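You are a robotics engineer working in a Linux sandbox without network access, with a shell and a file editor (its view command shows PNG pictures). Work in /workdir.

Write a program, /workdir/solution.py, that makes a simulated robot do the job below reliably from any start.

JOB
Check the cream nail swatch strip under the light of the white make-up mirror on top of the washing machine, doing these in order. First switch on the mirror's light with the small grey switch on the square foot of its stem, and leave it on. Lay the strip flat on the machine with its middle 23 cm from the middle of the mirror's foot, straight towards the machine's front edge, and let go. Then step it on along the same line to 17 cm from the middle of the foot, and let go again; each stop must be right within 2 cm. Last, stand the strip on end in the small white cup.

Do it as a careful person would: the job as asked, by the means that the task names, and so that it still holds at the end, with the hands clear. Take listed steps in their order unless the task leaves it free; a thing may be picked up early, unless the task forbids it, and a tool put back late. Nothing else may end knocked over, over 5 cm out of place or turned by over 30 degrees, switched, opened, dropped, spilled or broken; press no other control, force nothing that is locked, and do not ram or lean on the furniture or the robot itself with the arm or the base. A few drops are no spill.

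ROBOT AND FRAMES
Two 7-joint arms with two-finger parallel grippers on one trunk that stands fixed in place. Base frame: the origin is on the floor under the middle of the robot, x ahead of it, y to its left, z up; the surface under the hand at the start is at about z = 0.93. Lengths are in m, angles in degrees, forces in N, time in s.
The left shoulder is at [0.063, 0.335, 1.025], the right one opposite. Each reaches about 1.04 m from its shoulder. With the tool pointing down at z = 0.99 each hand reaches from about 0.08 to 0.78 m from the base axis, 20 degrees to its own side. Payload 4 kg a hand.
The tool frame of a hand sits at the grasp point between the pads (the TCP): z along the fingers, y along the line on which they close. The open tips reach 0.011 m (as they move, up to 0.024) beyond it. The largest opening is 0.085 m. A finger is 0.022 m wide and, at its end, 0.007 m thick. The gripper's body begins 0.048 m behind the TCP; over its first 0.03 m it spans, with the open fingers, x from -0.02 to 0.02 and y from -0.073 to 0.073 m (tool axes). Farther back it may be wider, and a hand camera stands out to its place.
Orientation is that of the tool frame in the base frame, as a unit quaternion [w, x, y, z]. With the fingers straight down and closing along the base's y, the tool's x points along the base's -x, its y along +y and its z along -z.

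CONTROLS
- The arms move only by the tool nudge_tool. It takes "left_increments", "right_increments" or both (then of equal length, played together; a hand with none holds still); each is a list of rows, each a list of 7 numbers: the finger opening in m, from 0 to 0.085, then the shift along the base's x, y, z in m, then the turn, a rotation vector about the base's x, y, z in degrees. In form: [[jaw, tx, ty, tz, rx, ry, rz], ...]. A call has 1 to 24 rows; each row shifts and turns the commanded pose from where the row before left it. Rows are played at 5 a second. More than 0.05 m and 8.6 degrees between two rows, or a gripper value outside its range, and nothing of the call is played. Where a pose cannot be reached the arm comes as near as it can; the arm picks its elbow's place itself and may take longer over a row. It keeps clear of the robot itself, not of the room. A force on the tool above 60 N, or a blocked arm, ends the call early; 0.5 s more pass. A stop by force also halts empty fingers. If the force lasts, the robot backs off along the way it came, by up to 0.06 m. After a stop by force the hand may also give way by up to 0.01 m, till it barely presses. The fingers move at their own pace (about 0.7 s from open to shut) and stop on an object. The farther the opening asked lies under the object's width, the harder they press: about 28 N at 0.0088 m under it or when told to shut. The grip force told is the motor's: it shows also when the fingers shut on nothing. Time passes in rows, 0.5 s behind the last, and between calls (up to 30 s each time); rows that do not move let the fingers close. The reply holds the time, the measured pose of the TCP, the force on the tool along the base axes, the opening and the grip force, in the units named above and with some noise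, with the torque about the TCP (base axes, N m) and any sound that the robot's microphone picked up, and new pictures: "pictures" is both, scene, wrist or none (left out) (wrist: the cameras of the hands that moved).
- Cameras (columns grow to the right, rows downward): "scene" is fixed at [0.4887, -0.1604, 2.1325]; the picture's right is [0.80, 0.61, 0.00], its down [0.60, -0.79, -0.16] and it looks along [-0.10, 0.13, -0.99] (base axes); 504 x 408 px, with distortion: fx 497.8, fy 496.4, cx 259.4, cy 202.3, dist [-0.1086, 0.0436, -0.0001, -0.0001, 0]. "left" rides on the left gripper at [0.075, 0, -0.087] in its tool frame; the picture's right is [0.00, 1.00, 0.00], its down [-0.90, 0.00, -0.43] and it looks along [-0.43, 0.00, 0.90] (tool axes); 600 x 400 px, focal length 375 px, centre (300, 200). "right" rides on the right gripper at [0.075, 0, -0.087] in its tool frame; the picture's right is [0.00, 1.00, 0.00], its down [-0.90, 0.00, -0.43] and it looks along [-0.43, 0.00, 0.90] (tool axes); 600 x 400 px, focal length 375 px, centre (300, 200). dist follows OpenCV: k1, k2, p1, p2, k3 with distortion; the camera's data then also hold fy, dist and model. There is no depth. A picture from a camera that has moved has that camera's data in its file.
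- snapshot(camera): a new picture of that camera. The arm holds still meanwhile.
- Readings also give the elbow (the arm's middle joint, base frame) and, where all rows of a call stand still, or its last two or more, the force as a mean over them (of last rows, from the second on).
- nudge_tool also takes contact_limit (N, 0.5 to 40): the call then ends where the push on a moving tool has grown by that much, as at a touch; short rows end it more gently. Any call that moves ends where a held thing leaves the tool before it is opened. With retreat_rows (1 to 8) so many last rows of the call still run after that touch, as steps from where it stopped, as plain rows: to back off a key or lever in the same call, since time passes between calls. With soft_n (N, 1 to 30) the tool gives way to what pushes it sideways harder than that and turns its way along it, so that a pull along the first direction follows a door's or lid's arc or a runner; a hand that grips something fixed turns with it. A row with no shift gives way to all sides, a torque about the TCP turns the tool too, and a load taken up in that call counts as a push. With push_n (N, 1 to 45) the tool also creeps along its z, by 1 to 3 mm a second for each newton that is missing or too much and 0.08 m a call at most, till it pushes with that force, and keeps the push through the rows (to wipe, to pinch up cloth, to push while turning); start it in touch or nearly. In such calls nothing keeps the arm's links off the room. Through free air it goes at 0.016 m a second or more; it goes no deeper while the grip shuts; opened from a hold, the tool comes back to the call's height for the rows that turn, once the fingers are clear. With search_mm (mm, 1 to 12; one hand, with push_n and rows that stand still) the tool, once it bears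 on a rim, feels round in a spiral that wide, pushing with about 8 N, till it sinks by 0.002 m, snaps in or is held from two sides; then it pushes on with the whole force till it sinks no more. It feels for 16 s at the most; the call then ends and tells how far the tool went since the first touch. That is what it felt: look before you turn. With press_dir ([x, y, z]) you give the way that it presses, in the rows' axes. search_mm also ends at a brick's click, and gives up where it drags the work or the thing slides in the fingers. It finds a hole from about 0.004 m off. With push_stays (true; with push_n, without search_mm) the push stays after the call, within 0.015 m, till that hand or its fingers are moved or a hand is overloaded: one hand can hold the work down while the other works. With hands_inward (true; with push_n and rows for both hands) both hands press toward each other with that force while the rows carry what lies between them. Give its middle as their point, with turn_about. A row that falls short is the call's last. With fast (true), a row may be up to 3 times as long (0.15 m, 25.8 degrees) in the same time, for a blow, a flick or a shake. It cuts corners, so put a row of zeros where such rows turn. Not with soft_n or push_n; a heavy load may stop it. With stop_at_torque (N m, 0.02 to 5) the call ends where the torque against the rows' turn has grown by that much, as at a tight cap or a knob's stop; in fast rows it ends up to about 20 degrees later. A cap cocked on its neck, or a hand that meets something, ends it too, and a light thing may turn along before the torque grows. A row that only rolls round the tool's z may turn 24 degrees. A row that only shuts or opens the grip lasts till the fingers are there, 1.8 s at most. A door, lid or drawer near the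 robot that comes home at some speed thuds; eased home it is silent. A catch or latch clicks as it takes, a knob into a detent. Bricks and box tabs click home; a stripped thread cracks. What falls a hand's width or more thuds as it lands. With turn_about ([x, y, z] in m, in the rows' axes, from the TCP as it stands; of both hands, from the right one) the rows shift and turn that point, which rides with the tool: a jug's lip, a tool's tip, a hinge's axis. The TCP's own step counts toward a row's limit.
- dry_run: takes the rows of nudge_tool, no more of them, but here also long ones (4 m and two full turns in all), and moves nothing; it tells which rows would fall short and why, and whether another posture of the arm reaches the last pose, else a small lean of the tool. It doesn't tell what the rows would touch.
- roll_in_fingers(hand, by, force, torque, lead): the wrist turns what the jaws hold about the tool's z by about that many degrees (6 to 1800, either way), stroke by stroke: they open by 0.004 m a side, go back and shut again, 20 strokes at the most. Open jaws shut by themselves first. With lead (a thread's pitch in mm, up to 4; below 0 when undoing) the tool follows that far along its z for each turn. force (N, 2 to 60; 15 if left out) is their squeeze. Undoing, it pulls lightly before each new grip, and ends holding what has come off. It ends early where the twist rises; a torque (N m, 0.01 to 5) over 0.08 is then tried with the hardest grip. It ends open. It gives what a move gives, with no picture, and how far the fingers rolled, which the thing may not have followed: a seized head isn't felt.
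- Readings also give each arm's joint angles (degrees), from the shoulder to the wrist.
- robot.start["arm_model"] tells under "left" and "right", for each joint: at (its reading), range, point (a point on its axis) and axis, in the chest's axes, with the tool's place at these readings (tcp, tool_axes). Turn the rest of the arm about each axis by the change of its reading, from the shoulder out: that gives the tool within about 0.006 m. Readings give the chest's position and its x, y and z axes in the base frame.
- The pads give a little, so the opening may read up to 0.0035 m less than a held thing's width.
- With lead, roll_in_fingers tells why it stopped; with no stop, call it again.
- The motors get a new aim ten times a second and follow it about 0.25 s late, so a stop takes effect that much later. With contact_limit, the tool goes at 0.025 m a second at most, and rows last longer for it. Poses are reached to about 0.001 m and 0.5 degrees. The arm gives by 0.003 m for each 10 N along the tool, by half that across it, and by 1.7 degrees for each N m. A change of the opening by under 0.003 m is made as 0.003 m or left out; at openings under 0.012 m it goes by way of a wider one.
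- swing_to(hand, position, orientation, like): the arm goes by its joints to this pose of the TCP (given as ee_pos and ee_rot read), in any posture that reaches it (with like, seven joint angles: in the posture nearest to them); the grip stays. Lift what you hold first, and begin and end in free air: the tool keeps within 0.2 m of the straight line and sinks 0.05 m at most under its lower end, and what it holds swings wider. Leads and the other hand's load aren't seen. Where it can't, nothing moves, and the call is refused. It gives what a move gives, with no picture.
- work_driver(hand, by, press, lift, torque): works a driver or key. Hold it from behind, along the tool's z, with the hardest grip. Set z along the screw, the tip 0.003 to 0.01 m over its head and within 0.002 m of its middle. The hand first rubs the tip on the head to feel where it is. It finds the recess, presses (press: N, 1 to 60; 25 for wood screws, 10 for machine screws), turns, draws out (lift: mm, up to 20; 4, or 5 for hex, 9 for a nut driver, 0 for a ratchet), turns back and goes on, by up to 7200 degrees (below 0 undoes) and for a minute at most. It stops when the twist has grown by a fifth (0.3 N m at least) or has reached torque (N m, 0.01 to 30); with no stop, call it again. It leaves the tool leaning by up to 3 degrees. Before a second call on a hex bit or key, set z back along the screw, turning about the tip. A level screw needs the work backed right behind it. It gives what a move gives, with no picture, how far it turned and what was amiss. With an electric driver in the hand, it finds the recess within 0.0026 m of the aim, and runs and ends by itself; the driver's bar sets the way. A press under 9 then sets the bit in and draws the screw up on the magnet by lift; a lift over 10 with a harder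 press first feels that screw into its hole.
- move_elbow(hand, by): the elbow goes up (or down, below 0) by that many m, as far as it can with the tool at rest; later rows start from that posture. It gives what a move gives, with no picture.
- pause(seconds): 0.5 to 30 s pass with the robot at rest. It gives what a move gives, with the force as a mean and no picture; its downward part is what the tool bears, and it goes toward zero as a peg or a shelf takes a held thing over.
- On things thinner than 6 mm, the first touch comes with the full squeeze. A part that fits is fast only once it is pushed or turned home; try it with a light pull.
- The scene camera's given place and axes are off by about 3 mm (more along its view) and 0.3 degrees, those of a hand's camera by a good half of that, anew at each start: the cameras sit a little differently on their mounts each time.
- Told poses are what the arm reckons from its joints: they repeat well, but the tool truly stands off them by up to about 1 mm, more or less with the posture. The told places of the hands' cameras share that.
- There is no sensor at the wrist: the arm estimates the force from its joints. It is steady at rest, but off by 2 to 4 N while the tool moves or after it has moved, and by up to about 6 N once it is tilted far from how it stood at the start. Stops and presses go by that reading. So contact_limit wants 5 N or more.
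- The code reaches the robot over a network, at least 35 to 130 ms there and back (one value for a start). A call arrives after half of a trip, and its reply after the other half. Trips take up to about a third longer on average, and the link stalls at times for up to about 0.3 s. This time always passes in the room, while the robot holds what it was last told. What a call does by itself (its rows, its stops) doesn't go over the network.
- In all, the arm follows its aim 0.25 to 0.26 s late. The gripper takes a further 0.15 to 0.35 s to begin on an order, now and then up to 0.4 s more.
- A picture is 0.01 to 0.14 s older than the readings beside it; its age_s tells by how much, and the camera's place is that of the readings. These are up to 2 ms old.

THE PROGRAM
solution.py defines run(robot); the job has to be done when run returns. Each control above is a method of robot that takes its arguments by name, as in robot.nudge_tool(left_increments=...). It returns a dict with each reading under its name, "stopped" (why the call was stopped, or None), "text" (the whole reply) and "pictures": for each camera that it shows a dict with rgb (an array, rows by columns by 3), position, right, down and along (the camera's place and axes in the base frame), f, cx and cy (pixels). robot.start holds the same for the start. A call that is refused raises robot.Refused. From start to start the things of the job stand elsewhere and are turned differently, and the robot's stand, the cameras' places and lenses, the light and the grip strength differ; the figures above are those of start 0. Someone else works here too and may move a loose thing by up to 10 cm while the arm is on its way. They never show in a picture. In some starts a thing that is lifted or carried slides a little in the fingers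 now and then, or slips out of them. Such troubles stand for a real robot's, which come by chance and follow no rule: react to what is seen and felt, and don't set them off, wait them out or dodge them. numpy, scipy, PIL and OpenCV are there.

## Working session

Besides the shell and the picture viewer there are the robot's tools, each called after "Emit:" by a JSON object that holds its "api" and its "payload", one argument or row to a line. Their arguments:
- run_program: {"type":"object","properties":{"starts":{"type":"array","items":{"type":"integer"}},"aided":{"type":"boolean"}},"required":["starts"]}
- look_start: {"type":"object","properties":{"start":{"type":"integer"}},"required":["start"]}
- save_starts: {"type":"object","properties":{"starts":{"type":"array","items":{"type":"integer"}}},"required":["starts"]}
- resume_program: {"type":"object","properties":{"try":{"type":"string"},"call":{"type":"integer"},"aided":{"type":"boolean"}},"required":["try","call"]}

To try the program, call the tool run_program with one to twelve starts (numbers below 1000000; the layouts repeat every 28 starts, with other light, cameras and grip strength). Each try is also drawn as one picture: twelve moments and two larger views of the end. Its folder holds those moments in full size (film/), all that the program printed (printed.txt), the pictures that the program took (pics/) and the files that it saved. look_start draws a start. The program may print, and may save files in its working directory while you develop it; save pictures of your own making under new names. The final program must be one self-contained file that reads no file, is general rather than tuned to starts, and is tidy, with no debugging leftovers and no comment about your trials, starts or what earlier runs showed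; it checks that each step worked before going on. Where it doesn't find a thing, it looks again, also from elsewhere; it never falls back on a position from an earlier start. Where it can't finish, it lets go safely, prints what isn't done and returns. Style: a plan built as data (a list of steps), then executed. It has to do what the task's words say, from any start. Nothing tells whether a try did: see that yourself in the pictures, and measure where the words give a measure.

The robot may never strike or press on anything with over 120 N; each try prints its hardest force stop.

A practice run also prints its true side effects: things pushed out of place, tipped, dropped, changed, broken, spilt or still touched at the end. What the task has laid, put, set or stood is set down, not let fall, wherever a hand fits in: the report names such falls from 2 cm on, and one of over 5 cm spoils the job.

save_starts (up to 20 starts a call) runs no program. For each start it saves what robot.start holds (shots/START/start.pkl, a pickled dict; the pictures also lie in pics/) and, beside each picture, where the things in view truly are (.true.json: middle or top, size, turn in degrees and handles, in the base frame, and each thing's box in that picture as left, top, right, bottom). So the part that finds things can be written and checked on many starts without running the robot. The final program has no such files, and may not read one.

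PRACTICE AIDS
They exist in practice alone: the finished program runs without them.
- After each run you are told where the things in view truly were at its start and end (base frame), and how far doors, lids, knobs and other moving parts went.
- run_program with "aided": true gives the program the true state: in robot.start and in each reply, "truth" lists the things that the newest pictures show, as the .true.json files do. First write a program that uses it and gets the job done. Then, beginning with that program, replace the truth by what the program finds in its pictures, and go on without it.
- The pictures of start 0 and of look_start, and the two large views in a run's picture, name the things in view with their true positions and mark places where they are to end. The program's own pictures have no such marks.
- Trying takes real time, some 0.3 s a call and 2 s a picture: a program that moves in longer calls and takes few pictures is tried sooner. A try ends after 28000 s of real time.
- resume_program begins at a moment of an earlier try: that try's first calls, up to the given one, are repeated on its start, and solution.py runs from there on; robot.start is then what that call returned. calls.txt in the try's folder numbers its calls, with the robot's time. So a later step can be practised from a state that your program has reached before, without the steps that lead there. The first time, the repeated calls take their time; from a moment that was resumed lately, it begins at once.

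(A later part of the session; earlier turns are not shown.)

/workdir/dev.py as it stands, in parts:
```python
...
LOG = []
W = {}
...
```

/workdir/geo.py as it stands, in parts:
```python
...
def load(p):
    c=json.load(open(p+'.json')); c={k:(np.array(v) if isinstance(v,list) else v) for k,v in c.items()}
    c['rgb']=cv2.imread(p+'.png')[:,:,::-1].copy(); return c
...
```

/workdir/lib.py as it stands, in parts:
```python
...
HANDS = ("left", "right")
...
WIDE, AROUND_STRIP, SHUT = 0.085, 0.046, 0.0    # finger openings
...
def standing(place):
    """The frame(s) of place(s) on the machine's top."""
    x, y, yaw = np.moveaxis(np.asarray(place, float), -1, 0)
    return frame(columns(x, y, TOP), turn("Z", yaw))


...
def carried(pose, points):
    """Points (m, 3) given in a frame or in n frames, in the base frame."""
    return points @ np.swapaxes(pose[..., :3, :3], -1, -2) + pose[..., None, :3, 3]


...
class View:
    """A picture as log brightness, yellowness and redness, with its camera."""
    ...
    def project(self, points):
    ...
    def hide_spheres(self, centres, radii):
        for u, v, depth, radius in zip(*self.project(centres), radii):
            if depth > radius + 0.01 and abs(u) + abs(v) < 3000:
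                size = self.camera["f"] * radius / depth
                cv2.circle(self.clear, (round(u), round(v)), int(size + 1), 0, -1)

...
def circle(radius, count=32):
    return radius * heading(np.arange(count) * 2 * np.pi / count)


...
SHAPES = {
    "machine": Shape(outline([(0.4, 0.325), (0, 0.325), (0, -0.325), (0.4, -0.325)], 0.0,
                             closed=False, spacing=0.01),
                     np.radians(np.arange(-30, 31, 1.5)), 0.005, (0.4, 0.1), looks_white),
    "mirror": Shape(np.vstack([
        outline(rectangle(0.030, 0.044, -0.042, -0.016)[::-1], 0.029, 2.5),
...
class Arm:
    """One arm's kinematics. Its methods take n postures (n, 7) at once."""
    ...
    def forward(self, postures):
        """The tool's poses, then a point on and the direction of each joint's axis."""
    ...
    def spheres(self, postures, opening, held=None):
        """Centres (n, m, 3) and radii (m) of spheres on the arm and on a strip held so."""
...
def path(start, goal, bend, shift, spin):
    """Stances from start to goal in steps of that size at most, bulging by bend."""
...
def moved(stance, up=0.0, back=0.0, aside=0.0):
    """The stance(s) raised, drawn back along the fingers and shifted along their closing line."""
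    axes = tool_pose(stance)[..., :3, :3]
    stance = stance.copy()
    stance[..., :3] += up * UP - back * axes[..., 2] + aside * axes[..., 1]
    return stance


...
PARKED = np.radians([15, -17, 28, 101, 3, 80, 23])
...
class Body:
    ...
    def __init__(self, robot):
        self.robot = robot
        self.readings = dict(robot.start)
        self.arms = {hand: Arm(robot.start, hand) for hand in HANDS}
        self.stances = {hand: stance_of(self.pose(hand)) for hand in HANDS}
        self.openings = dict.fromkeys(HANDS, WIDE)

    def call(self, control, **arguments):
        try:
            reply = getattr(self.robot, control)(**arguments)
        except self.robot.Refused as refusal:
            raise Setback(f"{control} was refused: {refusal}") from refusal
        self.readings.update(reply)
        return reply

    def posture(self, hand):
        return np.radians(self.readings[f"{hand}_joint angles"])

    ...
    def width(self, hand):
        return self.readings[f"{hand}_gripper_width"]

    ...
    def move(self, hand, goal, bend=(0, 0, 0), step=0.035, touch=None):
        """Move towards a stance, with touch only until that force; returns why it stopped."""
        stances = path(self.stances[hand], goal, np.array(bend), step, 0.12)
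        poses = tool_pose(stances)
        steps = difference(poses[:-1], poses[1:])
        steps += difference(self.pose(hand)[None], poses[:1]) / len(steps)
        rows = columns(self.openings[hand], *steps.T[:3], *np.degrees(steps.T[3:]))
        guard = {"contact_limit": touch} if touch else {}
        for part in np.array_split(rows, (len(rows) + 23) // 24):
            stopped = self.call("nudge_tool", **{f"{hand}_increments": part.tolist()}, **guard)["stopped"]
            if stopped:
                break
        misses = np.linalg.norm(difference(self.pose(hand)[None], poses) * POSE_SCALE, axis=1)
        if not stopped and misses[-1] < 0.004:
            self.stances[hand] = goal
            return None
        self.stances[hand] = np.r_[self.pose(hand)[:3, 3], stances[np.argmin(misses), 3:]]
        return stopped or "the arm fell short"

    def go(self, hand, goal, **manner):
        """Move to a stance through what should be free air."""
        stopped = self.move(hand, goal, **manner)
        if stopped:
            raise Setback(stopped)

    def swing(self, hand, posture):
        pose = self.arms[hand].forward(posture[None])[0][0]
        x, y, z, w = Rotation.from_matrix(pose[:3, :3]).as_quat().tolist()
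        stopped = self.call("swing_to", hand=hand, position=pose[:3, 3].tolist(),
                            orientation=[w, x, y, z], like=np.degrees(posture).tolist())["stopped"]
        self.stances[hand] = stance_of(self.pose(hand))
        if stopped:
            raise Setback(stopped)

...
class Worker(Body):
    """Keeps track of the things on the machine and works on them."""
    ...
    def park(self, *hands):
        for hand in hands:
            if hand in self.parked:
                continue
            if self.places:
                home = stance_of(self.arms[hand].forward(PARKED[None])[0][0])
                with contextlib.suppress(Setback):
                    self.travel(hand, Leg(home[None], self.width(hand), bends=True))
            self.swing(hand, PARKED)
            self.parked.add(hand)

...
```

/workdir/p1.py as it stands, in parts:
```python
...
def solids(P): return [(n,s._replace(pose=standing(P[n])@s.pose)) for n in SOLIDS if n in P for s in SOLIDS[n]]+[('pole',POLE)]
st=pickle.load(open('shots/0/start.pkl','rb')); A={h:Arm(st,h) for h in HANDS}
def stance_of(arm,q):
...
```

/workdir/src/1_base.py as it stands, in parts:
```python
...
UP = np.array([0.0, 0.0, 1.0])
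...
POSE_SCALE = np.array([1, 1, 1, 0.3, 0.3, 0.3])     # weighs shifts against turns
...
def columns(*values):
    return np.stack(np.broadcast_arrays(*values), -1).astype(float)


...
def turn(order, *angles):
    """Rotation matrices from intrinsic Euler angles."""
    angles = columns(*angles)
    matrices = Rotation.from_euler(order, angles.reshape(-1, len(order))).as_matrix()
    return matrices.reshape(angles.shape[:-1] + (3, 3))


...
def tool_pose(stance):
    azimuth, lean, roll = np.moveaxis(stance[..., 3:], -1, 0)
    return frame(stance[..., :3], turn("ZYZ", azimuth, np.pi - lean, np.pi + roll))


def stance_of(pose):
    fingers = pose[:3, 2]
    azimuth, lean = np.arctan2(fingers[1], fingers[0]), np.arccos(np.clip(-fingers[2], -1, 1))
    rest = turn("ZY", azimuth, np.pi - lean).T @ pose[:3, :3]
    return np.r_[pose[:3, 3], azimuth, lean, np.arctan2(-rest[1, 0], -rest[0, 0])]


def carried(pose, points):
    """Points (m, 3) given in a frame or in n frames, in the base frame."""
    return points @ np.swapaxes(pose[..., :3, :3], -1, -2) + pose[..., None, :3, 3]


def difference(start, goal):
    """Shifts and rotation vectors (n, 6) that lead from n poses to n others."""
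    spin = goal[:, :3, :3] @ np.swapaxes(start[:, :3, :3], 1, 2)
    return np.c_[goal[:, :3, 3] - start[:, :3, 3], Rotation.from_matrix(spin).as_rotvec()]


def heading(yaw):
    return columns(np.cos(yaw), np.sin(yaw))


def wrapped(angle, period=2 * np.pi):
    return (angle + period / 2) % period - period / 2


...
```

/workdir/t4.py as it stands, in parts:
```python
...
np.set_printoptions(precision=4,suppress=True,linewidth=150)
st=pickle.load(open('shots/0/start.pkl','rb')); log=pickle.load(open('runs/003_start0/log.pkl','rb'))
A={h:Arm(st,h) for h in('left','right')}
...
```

```bash
cd /workdir; cut -c1-230 runs/005_start0/printed.txt | head -130
```

```text
  1 t6.7 swing l [0.3322, 0.4194, 1.1526] q[14, -17, 27, 101, 2, 80, 24] w0.0851 F[0.9, -2.1, -0.4]  
  2 t13.6 swing r [0.3319, -0.4189, 1.1529] q[14, -17, 27, 101, 3, 80, 23] w0.0851 F[0.6, -0.5, 0.1]  
  3 snap scene {'mirror': [0.663, -0.085], 'strip': [0.368, -0.072, 0.937], 'cup': [0.507, 0.134, 0.968], 'pot': [0.57, -0.283, 0.939]} (90.0, 0)
  -> look 1.1s ('machine [ 0.296 -0.016] -0.3 | mirror [ 0.661 -0.076] 1.1 e[-2.2  9.5] | strip [ 0.366 -0.064] 0.0 e[-1.9  8.1] | cup [0.504 0.141] 0.0 e[-2.8  7. ] | pot [ 0.568 -0.276] 0.0 e[-1.7  7.1]', set())
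  -> choose 1.7s (np.float64(0.27323450549788053), 'right', array([[1.0472, 0.8727]]))
  4 t19.9 nudge r [0.6636, -0.1527, 1.0737] q[12, 29, 25, 86, -67, 65, 98] w0.0851 F[0.0, -2.4, -0.8]  
  5 snap right {'mirror': [0.663, -0.085], 'strip': [0.368, -0.072, 0.937], 'cup': [0.507, 0.134, 0.968], 'pot': [0.57, -0.283, 0.939]} (90.0, 0)
  -> inspect 0.2s mirror [ 0.668 -0.083] 0.8 e[5.3 1.7]
  6 t21.8 nudge r [0.6634, -0.1525, 1.0741] q[12, 29, 25, 86, -67, 65, 98] w0.0 F[-0.6, -1.2, -0.1]  
  7 t26.2 nudge r [0.6995, -0.111, 0.994] q[14, 38, 20, 86, -75, 56, 105] w0.0 F[0.2, 0.1, 1.3]  
  8 t28.8 nudge r [0.6999, -0.1095, 0.984] q[14, 39, 21, 87, -77, 56, 107] w0.0 F[-3.1, 0.7, 8.9] click 
  9 t29.7 nudge r [0.6993, -0.113, 0.9852] q[14, 39, 22, 86, -75, 57, 104] w0.0 F[-0.4, -0.6, -1.5]  
Setback while trying to switch on the mirror's light: the arm fell short
  10 t30.9 nudge r [0.6987, -0.1132, 1.0156] q[14, 36, 22, 84, -73, 58, 101] w0.0 F[-0.3, -0.6, -1.2]  
  11 t32.2 nudge r [0.6708, -0.1632, 1.1041] q[12, 28, 26, 81, -66, 68, 94] w0.0 F[0.2, -1.9, -1.3]  
  12 t36.2 nudge r [0.333, -0.4181, 1.1514] q[16, -17, 29, 101, 3, 80, 23] w0.0 F[1.2, -0.7, -0.7]  
  13 t37.0 swing r [0.3328, -0.4186, 1.1522] q[16, -17, 28, 101, 3, 80, 23] w0.0 F[0.0, -1.5, -0.4]  
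  14 snap scene {'mirror': [0.662, -0.086], 'strip': [0.368, -0.072, 0.937], 'cup': [0.507, 0.134, 0.968], 'pot': [0.57, -0.283, 0.939]} (90.0, 0)
  -> look 0.6s ('machine [ 0.296 -0.016] -0.3 | mirror [ 0.66  -0.076] 0.6 e[-1.9  9.8] | strip [ 0.366 -0.064] 0.0 e[-1.9  8.1] | cup [0.504 0.141] 0.0 e[-2.8  7. ] | pot [ 0.568 -0.276] 0.0 e[-1.7  7.1]', set())
  -> choose 1.9s (np.float64(0.27309735529347723), 'right', array([[1.0472, 0.8727]]))
  15 t43.5 nudge r [0.6621, -0.1544, 1.0749] q[12, 28, 24, 86, -67, 64, 98] w0.0 F[1.1, -1.5, -0.9]  
  16 t45.4 nudge r [0.6617, -0.154, 1.0744] q[12, 28, 24, 86, -67, 64, 98] w0.0847 F[0.3, -1.4, -0.9]  
  17 snap right {'mirror': [0.662, -0.086], 'strip': [0.368, -0.072, 0.937], 'cup': [0.507, 0.134, 0.968], 'pot': [0.57, -0.283, 0.939]} (90.0, 0)
  -> inspect 0.2s mirror [ 0.585 -0.03 ] 93.9 e[-77.5  56. ]
  -> choose 1.5s (np.float64(1.6318474201404496), 'left', array([[-1.8326,  1.0472]]))
  18 t50.5 nudge r [0.4913, -0.4114, 1.1443] q[6, 3, 39, 94, -32, 72, 74] w0.0847 F[-0.6, 0.0, 1.0]  
  19 t53.9 nudge r [0.3325, -0.4195, 1.1525] q[8, -16, 24, 101, 1, 80, 26] w0.0847 F[0.3, -0.7, -0.5]  
  20 t54.9 swing r [0.3314, -0.4193, 1.1526] q[14, -17, 27, 101, 3, 80, 23] w0.0847 F[0.8, -1.1, -0.5]  
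  21 t58.9 nudge l [0.621, 0.0862, 1.0608] q[10, 52, 29, 54, -75, 108, 116] w0.0851 F[0.1, 2.1, -1.6]  
  22 snap left {'mirror': [0.662, -0.086], 'strip': [0.368, -0.072, 0.937], 'cup': [0.507, 0.134, 0.968], 'pot': [0.57, -0.283, 0.939]} (90.0, 0)
  -> inspect 0.2s mirror [ 0.666 -0.087] -1.8 e[ 3.8 -0.7]
  -> choose 1.4s (np.float64(0.26845152957350443), 'right', array([[1.0472, 0.8727]]))
  23 t64.6 nudge l [0.332, 0.4194, 1.152] q[12, -16, 26, 101, 2, 80, 24] w0.0851 F[0.7, -0.3, 2.1]  
  24 t65.4 swing l [0.3319, 0.4195, 1.1521] q[14, -17, 27, 101, 3, 80, 23] w0.0851 F[1.8, -0.4, 0.4]  
  25 t68.7 nudge r [0.6675, -0.1655, 1.0742] q[11, 29, 26, 85, -68, 66, 99] w0.0847 F[-0.5, -1.6, 0.7]  
  26 snap right {'mirror': [0.662, -0.086], 'strip': [0.368, -0.072, 0.937], 'cup': [0.507, 0.134, 0.968], 'pot': [0.57, -0.283, 0.939]} (90.0, 0)
  -> inspect 0.2s mirror [ 0.587 -0.026] 87.6 e[-74.9  59.6]
  -> choose 1.5s (np.float64(2.073621430008316), 'left', array([[-1.8326,  1.0472]]))
  27 t74.4 nudge r [0.3322, -0.4185, 1.1519] q[16, -17, 29, 101, 3, 80, 23] w0.0847 F[-0.2, 0.1, -0.4]  
  28 t75.2 swing r [0.3322, -0.4185, 1.152] q[16, -17, 28, 101, 3, 80, 23] w0.0847 F[-0.1, 0.1, -0.4]  
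  29 t79.2 nudge l [0.6275, 0.0879, 1.0624] q[8, 53, 26, 51, -75, 108, 114] w0.0851 F[0.2, 2.2, 0.4]  
  30 snap left {'mirror': [0.662, -0.086], 'strip': [0.368, -0.072, 0.937], 'cup': [0.507, 0.134, 0.968], 'pot': [0.57, -0.283, 0.939]} (90.0, 0)
  -> inspect 0.2s mirror [ 0.666 -0.087] -2.2 e[ 4.3 -1. ]
  -> choose 1.4s (np.float64(0.2700902081369604), 'right', array([[1.0472, 0.8727]]))
  31 t84.9 nudge l [0.332, 0.4202, 1.152] q[12, -17, 26, 101, 2, 80, 24] w0.0851 F[0.3, -0.8, -0.1]  
  32 t85.7 swing l [0.3325, 0.4194, 1.1519] q[14, -17, 27, 101, 3, 80, 23] w0.0851 F[1.1, -0.9, 1.3]  
  33 t89.7 nudge r [0.6677, -0.1675, 1.0742] q[11, 29, 26, 85, -68, 66, 99] w0.0847 F[-0.1, -0.1, -1.2]  
  34 snap right {'mirror': [0.662, -0.086], 'strip': [0.368, -0.072, 0.937], 'cup': [0.507, 0.134, 0.968], 'pot': [0.57, -0.283, 0.939]} (90.0, 0)
  -> inspect 0.2s mirror [ 0.665 -0.084] 0.2 e[3.  2.4]
  35 t91.8 nudge r [0.6677, -0.1675, 1.0744] q[11, 29, 26, 85, -68, 66, 99] w0.0 F[-0.1, 0.0, -1.1]  
  36 t96.5 nudge r [0.6957, -0.1111, 0.994] q[15, 38, 22, 86, -75, 57, 105] w0.0 F[-1.1, -2.6, -0.3]  
  37 t99.3 nudge r [0.6953, -0.1122, 0.9845] q[14, 38, 21, 87, -76, 57, 107] w0.0 F[-2.3, -0.4, 2.8]  stopped in row 10 (right hand): the force on the tool changed by as much as was asked; the commanded pose now 
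  38 t100.1 nudge r [0.6965, -0.1118, 0.9936] q[14, 38, 22, 86, -74, 57, 104] w0.0 F[0.2, -1.1, -0.5]  
  39 t102.0 nudge r [0.668, -0.1654, 1.0744] q[10, 29, 24, 85, -67, 66, 98] w0.0 F[-1.0, -0.9, 0.3]  
  40 t103.9 nudge r [0.6679, -0.1654, 1.0744] q[10, 29, 24, 85, -67, 66, 98] w0.0851 F[-0.9, -1.0, 0.3]  
  41 snap right {'mirror': [0.662, -0.086], 'strip': [0.368, -0.072, 0.937], 'cup': [0.507, 0.134, 0.968], 'pot': [0.57, -0.283, 0.939]} (90.0, 0)
  -> inspect 0.2s mirror [ 0.587 -0.026] 87.2 e[-74.9  59.9]
Done: switch on the mirror's light
  42 snap scene {'mirror': [0.662, -0.086], 'strip': [0.368, -0.072, 0.937], 'cup': [0.507, 0.134, 0.968], 'pot': [0.57, -0.283, 0.939]} (90.0, 0)
  -> look 0.5s ('machine [ 0.296 -0.016] -0.3 | mirror [ 0.66  -0.076] 0.6 e[-1.9 10.1] | strip [ 0.366 -0.064] 0.0 e[-1.9  8.1] | cup [0.504 0.141] 0.0 e[-2.8  7. ] | pot [ 0.568 -0.276] 0.0 e[-1.7  7.1]', set())
  -> choose 1.9s (np.float64(0.261954876959693), 'left', array([[0.    , 0.2618, 0.    , 0.    ]]))
  43 t109.8 nudge r [0.3316, -0.4192, 1.1518] q[15, -18, 28, 101, 3, 80, 22] w0.0851 F[-0.5, -1.4, -0.2]  
  44 t110.6 swing r [0.3321, -0.4189, 1.1519] q[15, -17, 28, 101, 3, 80, 22] w0.0851 F[-0.2, -1.5, -0.3]  
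  45 t114.3 nudge l [0.352, -0.0638, 1.0694] q[43, 22, -28, 80, 25, 77, -74] w0.0851 F[0.5, 1.4, 0.9]  
  46 snap left {'mirror': [0.662, -0.086], 'strip': [0.368, -0.072, 0.937], 'cup': [0.507, 0.134, 0.968], 'pot': [0.57, -0.283, 0.939]} (90.0, 0)
  -> inspect 0.1s strip [ 0.354 -0.069] -1.0 e[-13.6   2.9]
  47 t116.1 nudge l [0.3513, -0.0636, 1.0695] q[43, 22, -28, 80, 25, 77, -74] w0.0464 F[1.5, 0.5, 0.6]  
  48 t120.0 nudge l [0.359, -0.069, 0.9877] q[43, 26, -26, 90, 27, 63, -77] w0.0464 F[1.7, -1.0, 0.9]  
  49 t122.7 nudge l [0.3599, -0.0691, 0.958] q[44, 27, -25, 93, 29, 59, -80] w0.0464 F[0.8, -1.1, 0.8]  
  50 t124.0 nudge l [0.3598, -0.0691, 0.9581] q[44, 27, -25, 93, 29, 59, -80] w0.03 F[0.8, -1.1, 1.1]  
  51 t125.4 nudge l [0.3581, -0.0694, 0.988] q[44, 26, -25, 90, 27, 63, -77] w0.03 F[0.4, 0.1, 0.0]  
  52 t126.6 nudge l [0.4352, -0.075, 0.9876] q[40, 31, -23, 80, 28, 66, -69] w0.03 F[-1.5, -0.2, -0.6]  
  53 t129.3 nudge l [0.4337, -0.0746, 0.9581] q[40, 33, -22, 83, 29, 61, -72] w0.03 F[0.4, -0.7, 0.8]  
  54 t130.7 nudge l [0.4336, -0.0746, 0.9581] q[40, 33, -22, 83, 29, 61, -72] w0.046 F[0.4, -0.7, 1.0]  
  55 t132.0 nudge l [0.4336, -0.0752, 0.9873] q[40, 31, -23, 80, 27, 65, -69] w0.046 F[-0.5, 0.7, -1.8]  
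  56 t133.2 nudge l [0.4153, -0.0743, 1.0706] q[41, 26, -24, 72, 24, 77, -66] w0.046 F[1.1, 1.5, -0.5]  
  57 t134.7 nudge l [0.4154, -0.0743, 1.0704] q[41, 26, -24, 72, 24, 77, -66] w0.0847 F[0.5, 1.2, 0.1]  
  58 snap left {'mirror': [0.662, -0.086], 'strip': [0.442, -0.075, 0.937], 'cup': [0.507, 0.134, 0.968], 'pot': [0.57, -0.283, 0.939]} (90.0, 0)
Setback while trying to lay the strip 23 cm from the mirror's foot: the strip isn't where it was expected
  59 t139.2 nudge l [0.3335, 0.4178, 1.1523] q[2, -15, 19, 101, -1, 80, 28] w0.0847 F[0.3, -0.4, 0.7]  
  60 t141.2 swing l [0.3323, 0.4194, 1.1526] q[13, -17, 27, 101, 3, 80, 24] w0.0847 F[-0.7, -0.6, 2.1]  
  61 snap scene {'mirror': [0.662, -0.086], 'strip': [0.442, -0.075, 0.937], 'cup': [0.507, 0.134, 0.968], 'pot': [0.57, -0.283, 0.939]} (90.0, 0)
  -> look 0.3s ('machine [ 0.296 -0.016] -0.3 | mirror [ 0.66  -0.076] 0.6 e[-1.9 10.1] | strip [ 0.441 -0.067] -0.6 e[-1.4  7.8] | cup [0.504 0.141] 0.0 e[-2.8  7. ] | pot [ 0.568 -0.276] 0.0 e[-1.7  7.1]', set())
  -> choose 1.8s (np.float64(0.24205268310765587), 'right', array([[0.    , 0.2618, 0.    , 0.    ]]))
  62 t146.9 nudge r [0.4261, -0.0684, 1.0716] q[32, 11, -12, 91, 14, 67, -49] w0.0851 F[0.0, 0.5, 0.0]  
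  63 snap right {'mirror': [0.662, -0.086], 'strip': [0.442, -0.075, 0.937], 'cup': [0.507, 0.134, 0.968], 'pot': [0.57, -0.283, 0.939]} (90.0, 0)
  -> inspect 0.1s strip [ 0.444 -0.076] -0.6 e[ 1.9 -0.6]
  64 t149.4 nudge r [0.4253, -0.0673, 1.0705] q[32, 12, -12, 91, 14, 67, -49] w0.0464 F[-0.4, 1.0, 0.0]  
  65 t153.4 nudge r [0.4484, -0.076, 0.9875] q[31, 17, -11, 100, 16, 53, -50] w0.0464 F[-0.4, 0.4, -0.2]  
  66 t156.2 nudge r [0.4493, -0.0759, 0.9579] q[32, 19, -10, 103, 18, 48, -52] w0.0464 F[-1.1, -0.5, -0.4]  
  67 t157.7 nudge r [0.4494, -0.076, 0.9582] q[32, 19, -10, 103, 18, 48, -52] w0.03 F[0.6, 0.4, -0.4]  
  68 t159.2 nudge r [0.4474, -0.0754, 0.9884] q[31, 17, -11, 100, 16, 53, -50] w0.03 F[0.1, -0.4, -0.4]  
  69 t160.0 nudge r [0.4344, -0.0747, 0.9873] q[32, 16, -11, 102, 16, 53, -52] w0.03 F[0.9, 0.3, -0.1]  
  70 t162.7 nudge r [0.4344, -0.0747, 0.9586] q[33, 18, -10, 105, 18, 48, -54] w0.03 F[0.6, 1.1, 2.6]  
  71 t164.5 nudge r [0.4342, -0.0745, 0.9577] q[33, 18, -10, 105, 18, 47, -54] w0.046 F[-0.6, 0.7, 1.0]  
  72 t165.8 nudge r [0.4343, -0.0754, 0.9876] q[32, 16, -11, 102, 17, 52, -52] w0.046 F[-0.5, 1.2, -1.2]  
  73 t167.0 nudge r [0.415, -0.0744, 1.0698] q[33, 10, -12, 93, 14, 67, -49] w0.046 F[-1.6, 1.2, -1.1]  
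  74 t168.5 nudge r [0.4154, -0.0752, 1.0698] q[32, 10, -12, 93, 13, 67, -48] w0.0847 F[-1.5, 0.1, -0.9]  
  75 snap right {'mirror': [0.662, -0.086], 'strip': [0.427, -0.074, 0.937], 'cup': [0.507, 0.134, 0.968], 'pot': [0.57, -0.283, 0.939]} (90.0, 0)
  -> inspect 0.1s strip [ 0.429 -0.075] -1.1 e[ 1.6 -0.8]
  76 snap scene {'mirror': [0.662, -0.086], 'strip': [0.427, -0.074, 0.937], 'cup': [0.507, 0.134, 0.968], 'pot': [0.57, -0.283, 0.939]} (90.0, 0)
  -> look 0.0s ('machine [ 0.296 -0.016] -0.3 | mirror [ 0.66  -0.076] 0.6 e[-1.9 10.1] | strip [ 0.429 -0.075] -1.1 e[ 1.6 -0.8] | cup [0.504 0.141] 0.0 e[-2.8  7. ] | pot [ 0.568 -0.276] 0.0 e[-1.7  7.1]', set())
Done: lay the strip 23 cm from the mirror's foot
  77 snap scene {'mirror': [0.662, -0.086], 'strip': [0.427, -0.074, 0.937], 'cup': [0.507, 0.134, 0.968], 'pot': [0.57, -0.283, 0.939]} (90.0, 0)
  -> look 0.0s ('machine [ 0.296 -0.016] -0.3 | mirror [ 0.66  -0.076] 0.6 e[-1.9 10.1] | strip [ 0.429 -0.075] -1.1 e[ 1.6 -0.8] | cup [0.504 0.141] 0.0 e[-2.8  7. ] | pot [ 0.568 -0.276] 0.0 e[-1.7  7.1]', set())
  -> choose 1.8s (np.float64(0.39794767457069746), 'right', array([[ 0.    ,  0.5236, -0.02  ,  0.    ]]))
  78 t171.8 nudge r [0.3687, -0.0732, 1.0629] q[43, 2, -17, 110, 32, 57, -76] w0.0847 F[1.1, 0.4, -1.1]  
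  79 snap right {'mirror': [0.662, -0.086], 'strip': [0.427, -0.074, 0.937], 'cup': [0.507, 0.134, 0.968], 'pot': [0.57, -0.283, 0.939]} (90.0, 0)
  -> inspect 0.1s strip [ 0.429 -0.075] -0.3 e[ 1.6 -0.8]
  80 t173.4 nudge r [0.3688, -0.0732, 1.0629] q[43, 2, -17, 110, 32, 57, -76] w0.046 F[1.2, 0.8, -1.0]  
  81 t177.3 nudge r [0.4064, -0.0748, 0.9876] q[41, 10, -14, 117, 41, 43, -82] w0.046 F[0.3, 0.1, -1.6]  
  82 t180.0 nudge r [0.4062, -0.0747, 0.9579] q[42, 12, -12, 120, 45, 39, -88] w0.046 F[0.6, 0.5, -1.2]  
  83 t181.9 nudge r [0.4062, -0.0744, 0.9582] q[42, 12, -12, 120, 45, 39, -88] w0.03 F[0.1, 0.2, 0.2]  
  84 t183.2 nudge r [0.4052, -0.0749, 0.9879] q[41, 9, -14, 117, 41, 43, -83] w0.03 F[0.6, -0.1, -1.3]  
  85 t185.0 nudge r [0.4678, -0.0749, 0.988] q[36, 14, -12, 110, 39, 41, -73] w0.03 F[-1.6, 0.4, -0.7]  
  86 t187.9 nudge r [0.4674, -0.0748, 0.9589] q[37, 17, -10, 113, 43, 36, -78] w0.03 F[-0.2, 0.9, -0.8]  
  87 t190.2 nudge r [0.4674, -0.0747, 0.9589] q[37, 17, -10, 113, 43, 36, -79] w0.046 F[-0.2, 0.9, -0.6]  
  88 t191.5 nudge r [0.4674, -0.0753, 0.9872] q[36, 14, -11, 110, 39, 41, -74] w0.046 F[0.7, -0.4, -1.9]  
  89 t192.8 nudge r [0.43, -0.0749, 1.0634] q[37, 6, -15, 105, 31, 54, -67] w0.046 F[-0.8, -0.8, -0.8]  
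  90 t194.3 nudge r [0.43, -0.0749, 1.0633] q[37, 6, -15, 105, 31, 54, -67] w0.0847 F[-0.6, -0.6, -0.5]  
  91 snap right {'mirror': [0.662, -0.086], 'strip': [0.489, -0.074, 0.937], 'cup': [0.507, 0.134, 0.968], 'pot': [0.57, -0.283, 0.939]} (90.0, 0)
  -> inspect 0.1s strip [ 0.49  -0.075] 0.2 e[ 0.6 -1.2]
  92 snap scene {'mirror': [0.662, -0.086], 'strip': [0.489, -0.074, 0.937], 'cup': [0.507, 0.134, 0.968], 'pot': [0.57, -0.283, 0.939]} (90.0, 0)
  -> look 0.0s ('machine [ 0.296 -0.016] -0.3 | mirror [ 0.66  -0.076] 0.6 e[-1.9 10.1] | strip [ 0.49  -0.075] 0.2 e[ 0.6 -1.2] | cup [0.504 0.141] 0.0 e[-2.8  7. ] | pot [ 0.568 -0.276] 0.0 e[-1.7  7.1]', set())
Done: step the strip on to 17 cm from the mirror's foot
  93 snap scene {'mirror': [0.662, -0.086], 'strip': [0.489, -0.074, 0.937], 'cup': [0.507, 0.134, 0.968], 'pot': [0.57, -0.283, 0.939]} (90.0, 0)
  -> look 0.0s ('machine [ 0.296 -0.016] -0.3 | mirror [ 0.66  -0.076] 0.6 e[-1.9 10.1] | strip [ 0.49  -0.075] 0.2 e[ 0.6 -1.2] | cup [0.504 0.141] 0.0 e[-2.8  7. ] | pot [ 0.568 -0.276] 0.0 e[-1.7  7.1]', set())
Traceback (most recent call last):
  File "solution.py", line 1029, in run
    try: _run(robot)
```

```bash
cd /workdir; ls runs/005_start0/pics | head -50; cat > L.py <<'E'
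import pickle,sys,glob,cv2,numpy as np
from lib import *
ST=pickle.load(open('shots/0/start.pkl','rb')); ARMS={h:Arm(ST,h) for h in HANDS}
def log(run):
    d=glob.glob(f'runs/{int(run):03d}_*')[0]; L=pickle.load(open(d+'/log.pkl','rb'))
    for e in L: e['run']=int(run); e['id']=f"{run}:{e['n']}"
    return L
def pic(e):
    p=dict(e['picture']); p['rgb']=cv2.imdecode(p['rgb'],1); return p
def view(e,offset=0.):
    v=View(pic(e),offset); r=e['readings']
    for h,a in ARMS.items():
        c,rad=a.spheres(np.radians([r[h+'_joint angles']]),min(r[h+'_gripper_width'],WIDE)); v.hide_spheres(c[0],rad+.002)
    return v
def draw(v,pts,im,col=(0,255,0),k=1):
    u,w,d=v.project(pts)
    for a,b in zip(u,w):
        if abs(a)<5000 and abs(b)<5000: cv2.circle(im,(int(round((a+.5)*k-.5)),int(round((b+.5)*k-.5))),0 if k==1 else 1,col,-1)
def bgr(v,mask=False):
    im=np.ascontiguousarray(v.camera['rgb'][:,:,::-1])
    if mask: im[(v.clear>0)!=(cv2.erode(v.clear,None)>0)]=(255,0,255)
    return im
def sheet(tiles,cols,out='m1.png'):
    h=max(t.shape[0] for t in tiles); w=max(t.shape[1] for t in tiles)
    tiles=[np.pad(t,((0,h-t.shape[0]),(0,w-t.shape[1]),(0,0))) for t in tiles]; tiles+=[tiles[0]*0]*(-len(tiles)%cols)
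    cv2.imwrite(out,np.vstack([np.hstack(tiles[i:i+cols]) for i in range(0,len(tiles),cols)]))
def label(im,t): cv2.putText(im,str(t),(3,14),0,.45,(0,0,255)); return im
E
python - <<'E'
from L import *
T=[]
for e in log(5):
    if e['n'] in (5,17,22,46,58,79):
        v=view(e); im=bgr(v,True)
        for n in('mirror','strip'): draw(v,carried(standing(np.r_[e['truth'][n][:2],0]),SHAPES[n].edges[:,:3]),im)
        T.append(label(im,e['id']))
sheet(T,3)
E
```

```text
000_left.json
000_left.png
000_right.json
000_right.png
000_scene.json
000_scene.png
005_scene.json
005_scene.png
008_right.json
008_right.png
019_scene.json
019_scene.png
023_right.json
023_right.png
030_left.json
030_left.png
035_right.json
035_right.png
040_left.json
040_left.png
045_right.json
045_right.png
054_right.json
054_right.png
055_scene.json
055_scene.png
060_left.json
060_left.png
075_left.json
075_left.png
079_scene.json
079_scene.png
081_right.json
081_right.png
096_right.json
096_right.png
097_scene.json
097_scene.png
098_scene.json
098_scene.png
100_right.json
100_right.png
114_right.json
114_right.png
115_scene.json
115_scene.png
116_scene.json
116_scene.png
```

View /workdir/m1.png

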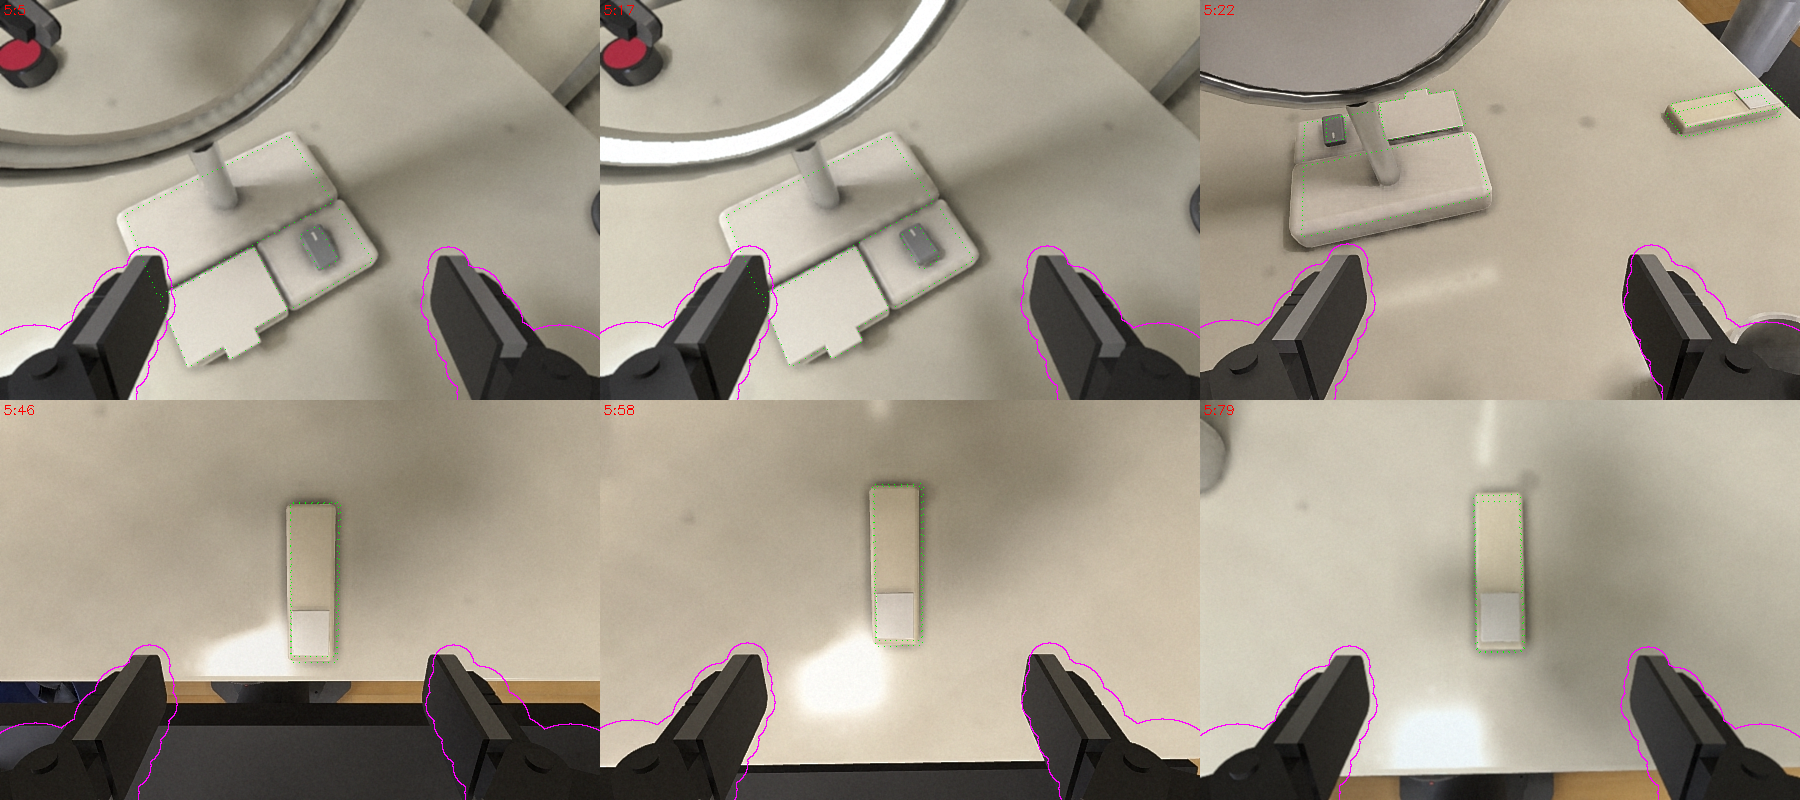

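```bash
cd /workdir; python - <<'E'
s=open('src/4_plan.py').read()
s=s.replace('''    stance[..., :3] += up * UP - back * axes[..., 2] + aside * axes[..., 1]
''','''    stance[..., :3] += up * UP + (axes @ columns(0, aside, -back)[..., None])[..., 0]
''')
open('src/4_plan.py','w').write(s)
s=open('src/5_job.py').read()
old=s[s.index("        stances = path(self.stances[hand], goal"):s.index("    def go(self")]
new='''        stances = path(self.stances[hand], goal, np.array(bend), step, 0.12)
        poses = tool_pose(stances)
        steps = difference(poses[:-1], poses[1:])
        rows = columns(self.openings[hand], *steps.T[:3], *np.degrees(steps.T[3:]))
        guard = {"contact_limit": touch} if touch else {}
        for part in np.array_split(rows, (len(rows) + 23) // 24):
            stopped = self.call("nudge_tool", **{f"{hand}_increments": part.tolist()}, **guard)["stopped"]
            if stopped:
                break
        pose = self.pose(hand)
        misses = np.linalg.norm(difference(pose[None], poses) * POSE_SCALE, axis=1)
        if not stopped and misses[-1] < (0.02 if touch else 0.005):
            self.stances[hand] = goal
            return None
        self.stances[hand] = stance_near(pose, stances[np.argmin(misses)])
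        return stopped or "the arm fell short"

'''
s=s.replace(old,new)
s=s.replace("self.stances = {hand: stance_of(self.pose(hand)) for hand in HANDS}","self.stances = {hand: stance_near(self.pose(hand), np.zeros(6)) for hand in HANDS}")
s=s.replace("        self.stances[hand] = stance_of(self.pose(hand))\n","        self.stances[hand] = stance_near(self.pose(hand) if stopped else pose, np.zeros(6))\n")
s=s.replace("home = stance_of(self.arms[hand].forward(PARKED[None])[0][0])","home = stance_near(self.arms[hand].forward(PARKED[None])[0][0], np.zeros(6))")
open('src/5_job.py','w').write(s)
s=open('src/1_base.py').read()
old=s[s.index("def stance_of("):s.index("def carried(")]
new='''def stance_near(pose, stance):
    """Of the stances that give a pose, the one nearest to a given stance."""
    fingers = pose[:3, 2]
    azimuth = stance[3] + wrapped(np.arctan2(fingers[1], fingers[0]) - stance[3], np.pi)
    lean = np.arctan2(fingers[:2] @ heading(azimuth), -fingers[2])
    rest = turn("ZY", azimuth, np.pi - lean).T @ pose[:3, :3]
    roll = stance[5] + wrapped(np.arctan2(-rest[1, 0], -rest[0, 0]) - stance[5])
    return np.r_[pose[:3, 3], azimuth, lean, roll]


'''
s=s.replace(old,new)
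open('src/1_base.py','w').write(s)
E
cat > dev_truth.py <<'E'
# ---- development only: the truth replaces what is found
_find = Worker.find
def find(self, view, name, around=None):
    p = _find(self, view, name, around)
    if name == 'machine' or name not in W['T']: return p
    T = LOG[-1]['T']; t = W['T'][name]
    yaw = np.radians(T['nail swatch']['yaw'] - 90) if name == 'strip' else np.radians(T.get('make-up mirror', {}).get('yaw', 0)) if name == 'mirror' else 0.
    print('     found', name, None if p is None else ((p[:2] - t[:2]) * 1000).round(1))
    return np.r_[t[:2], yaw]
Worker.find = find
E
cat > mk.sh <<'E'
#!/bin/sh
cd /workdir; cat src/*.py > lib.py
if [ "$1" = final ]; then cp lib.py solution.py; elif [ "$1" = truth ]; then cat lib.py dev.py dev_truth.py > solution.py; else cat lib.py dev.py > solution.py; fi
python -c "import solution"; wc -l lib.py
E
./mk.sh truth
```

```text
990 lib.py
```

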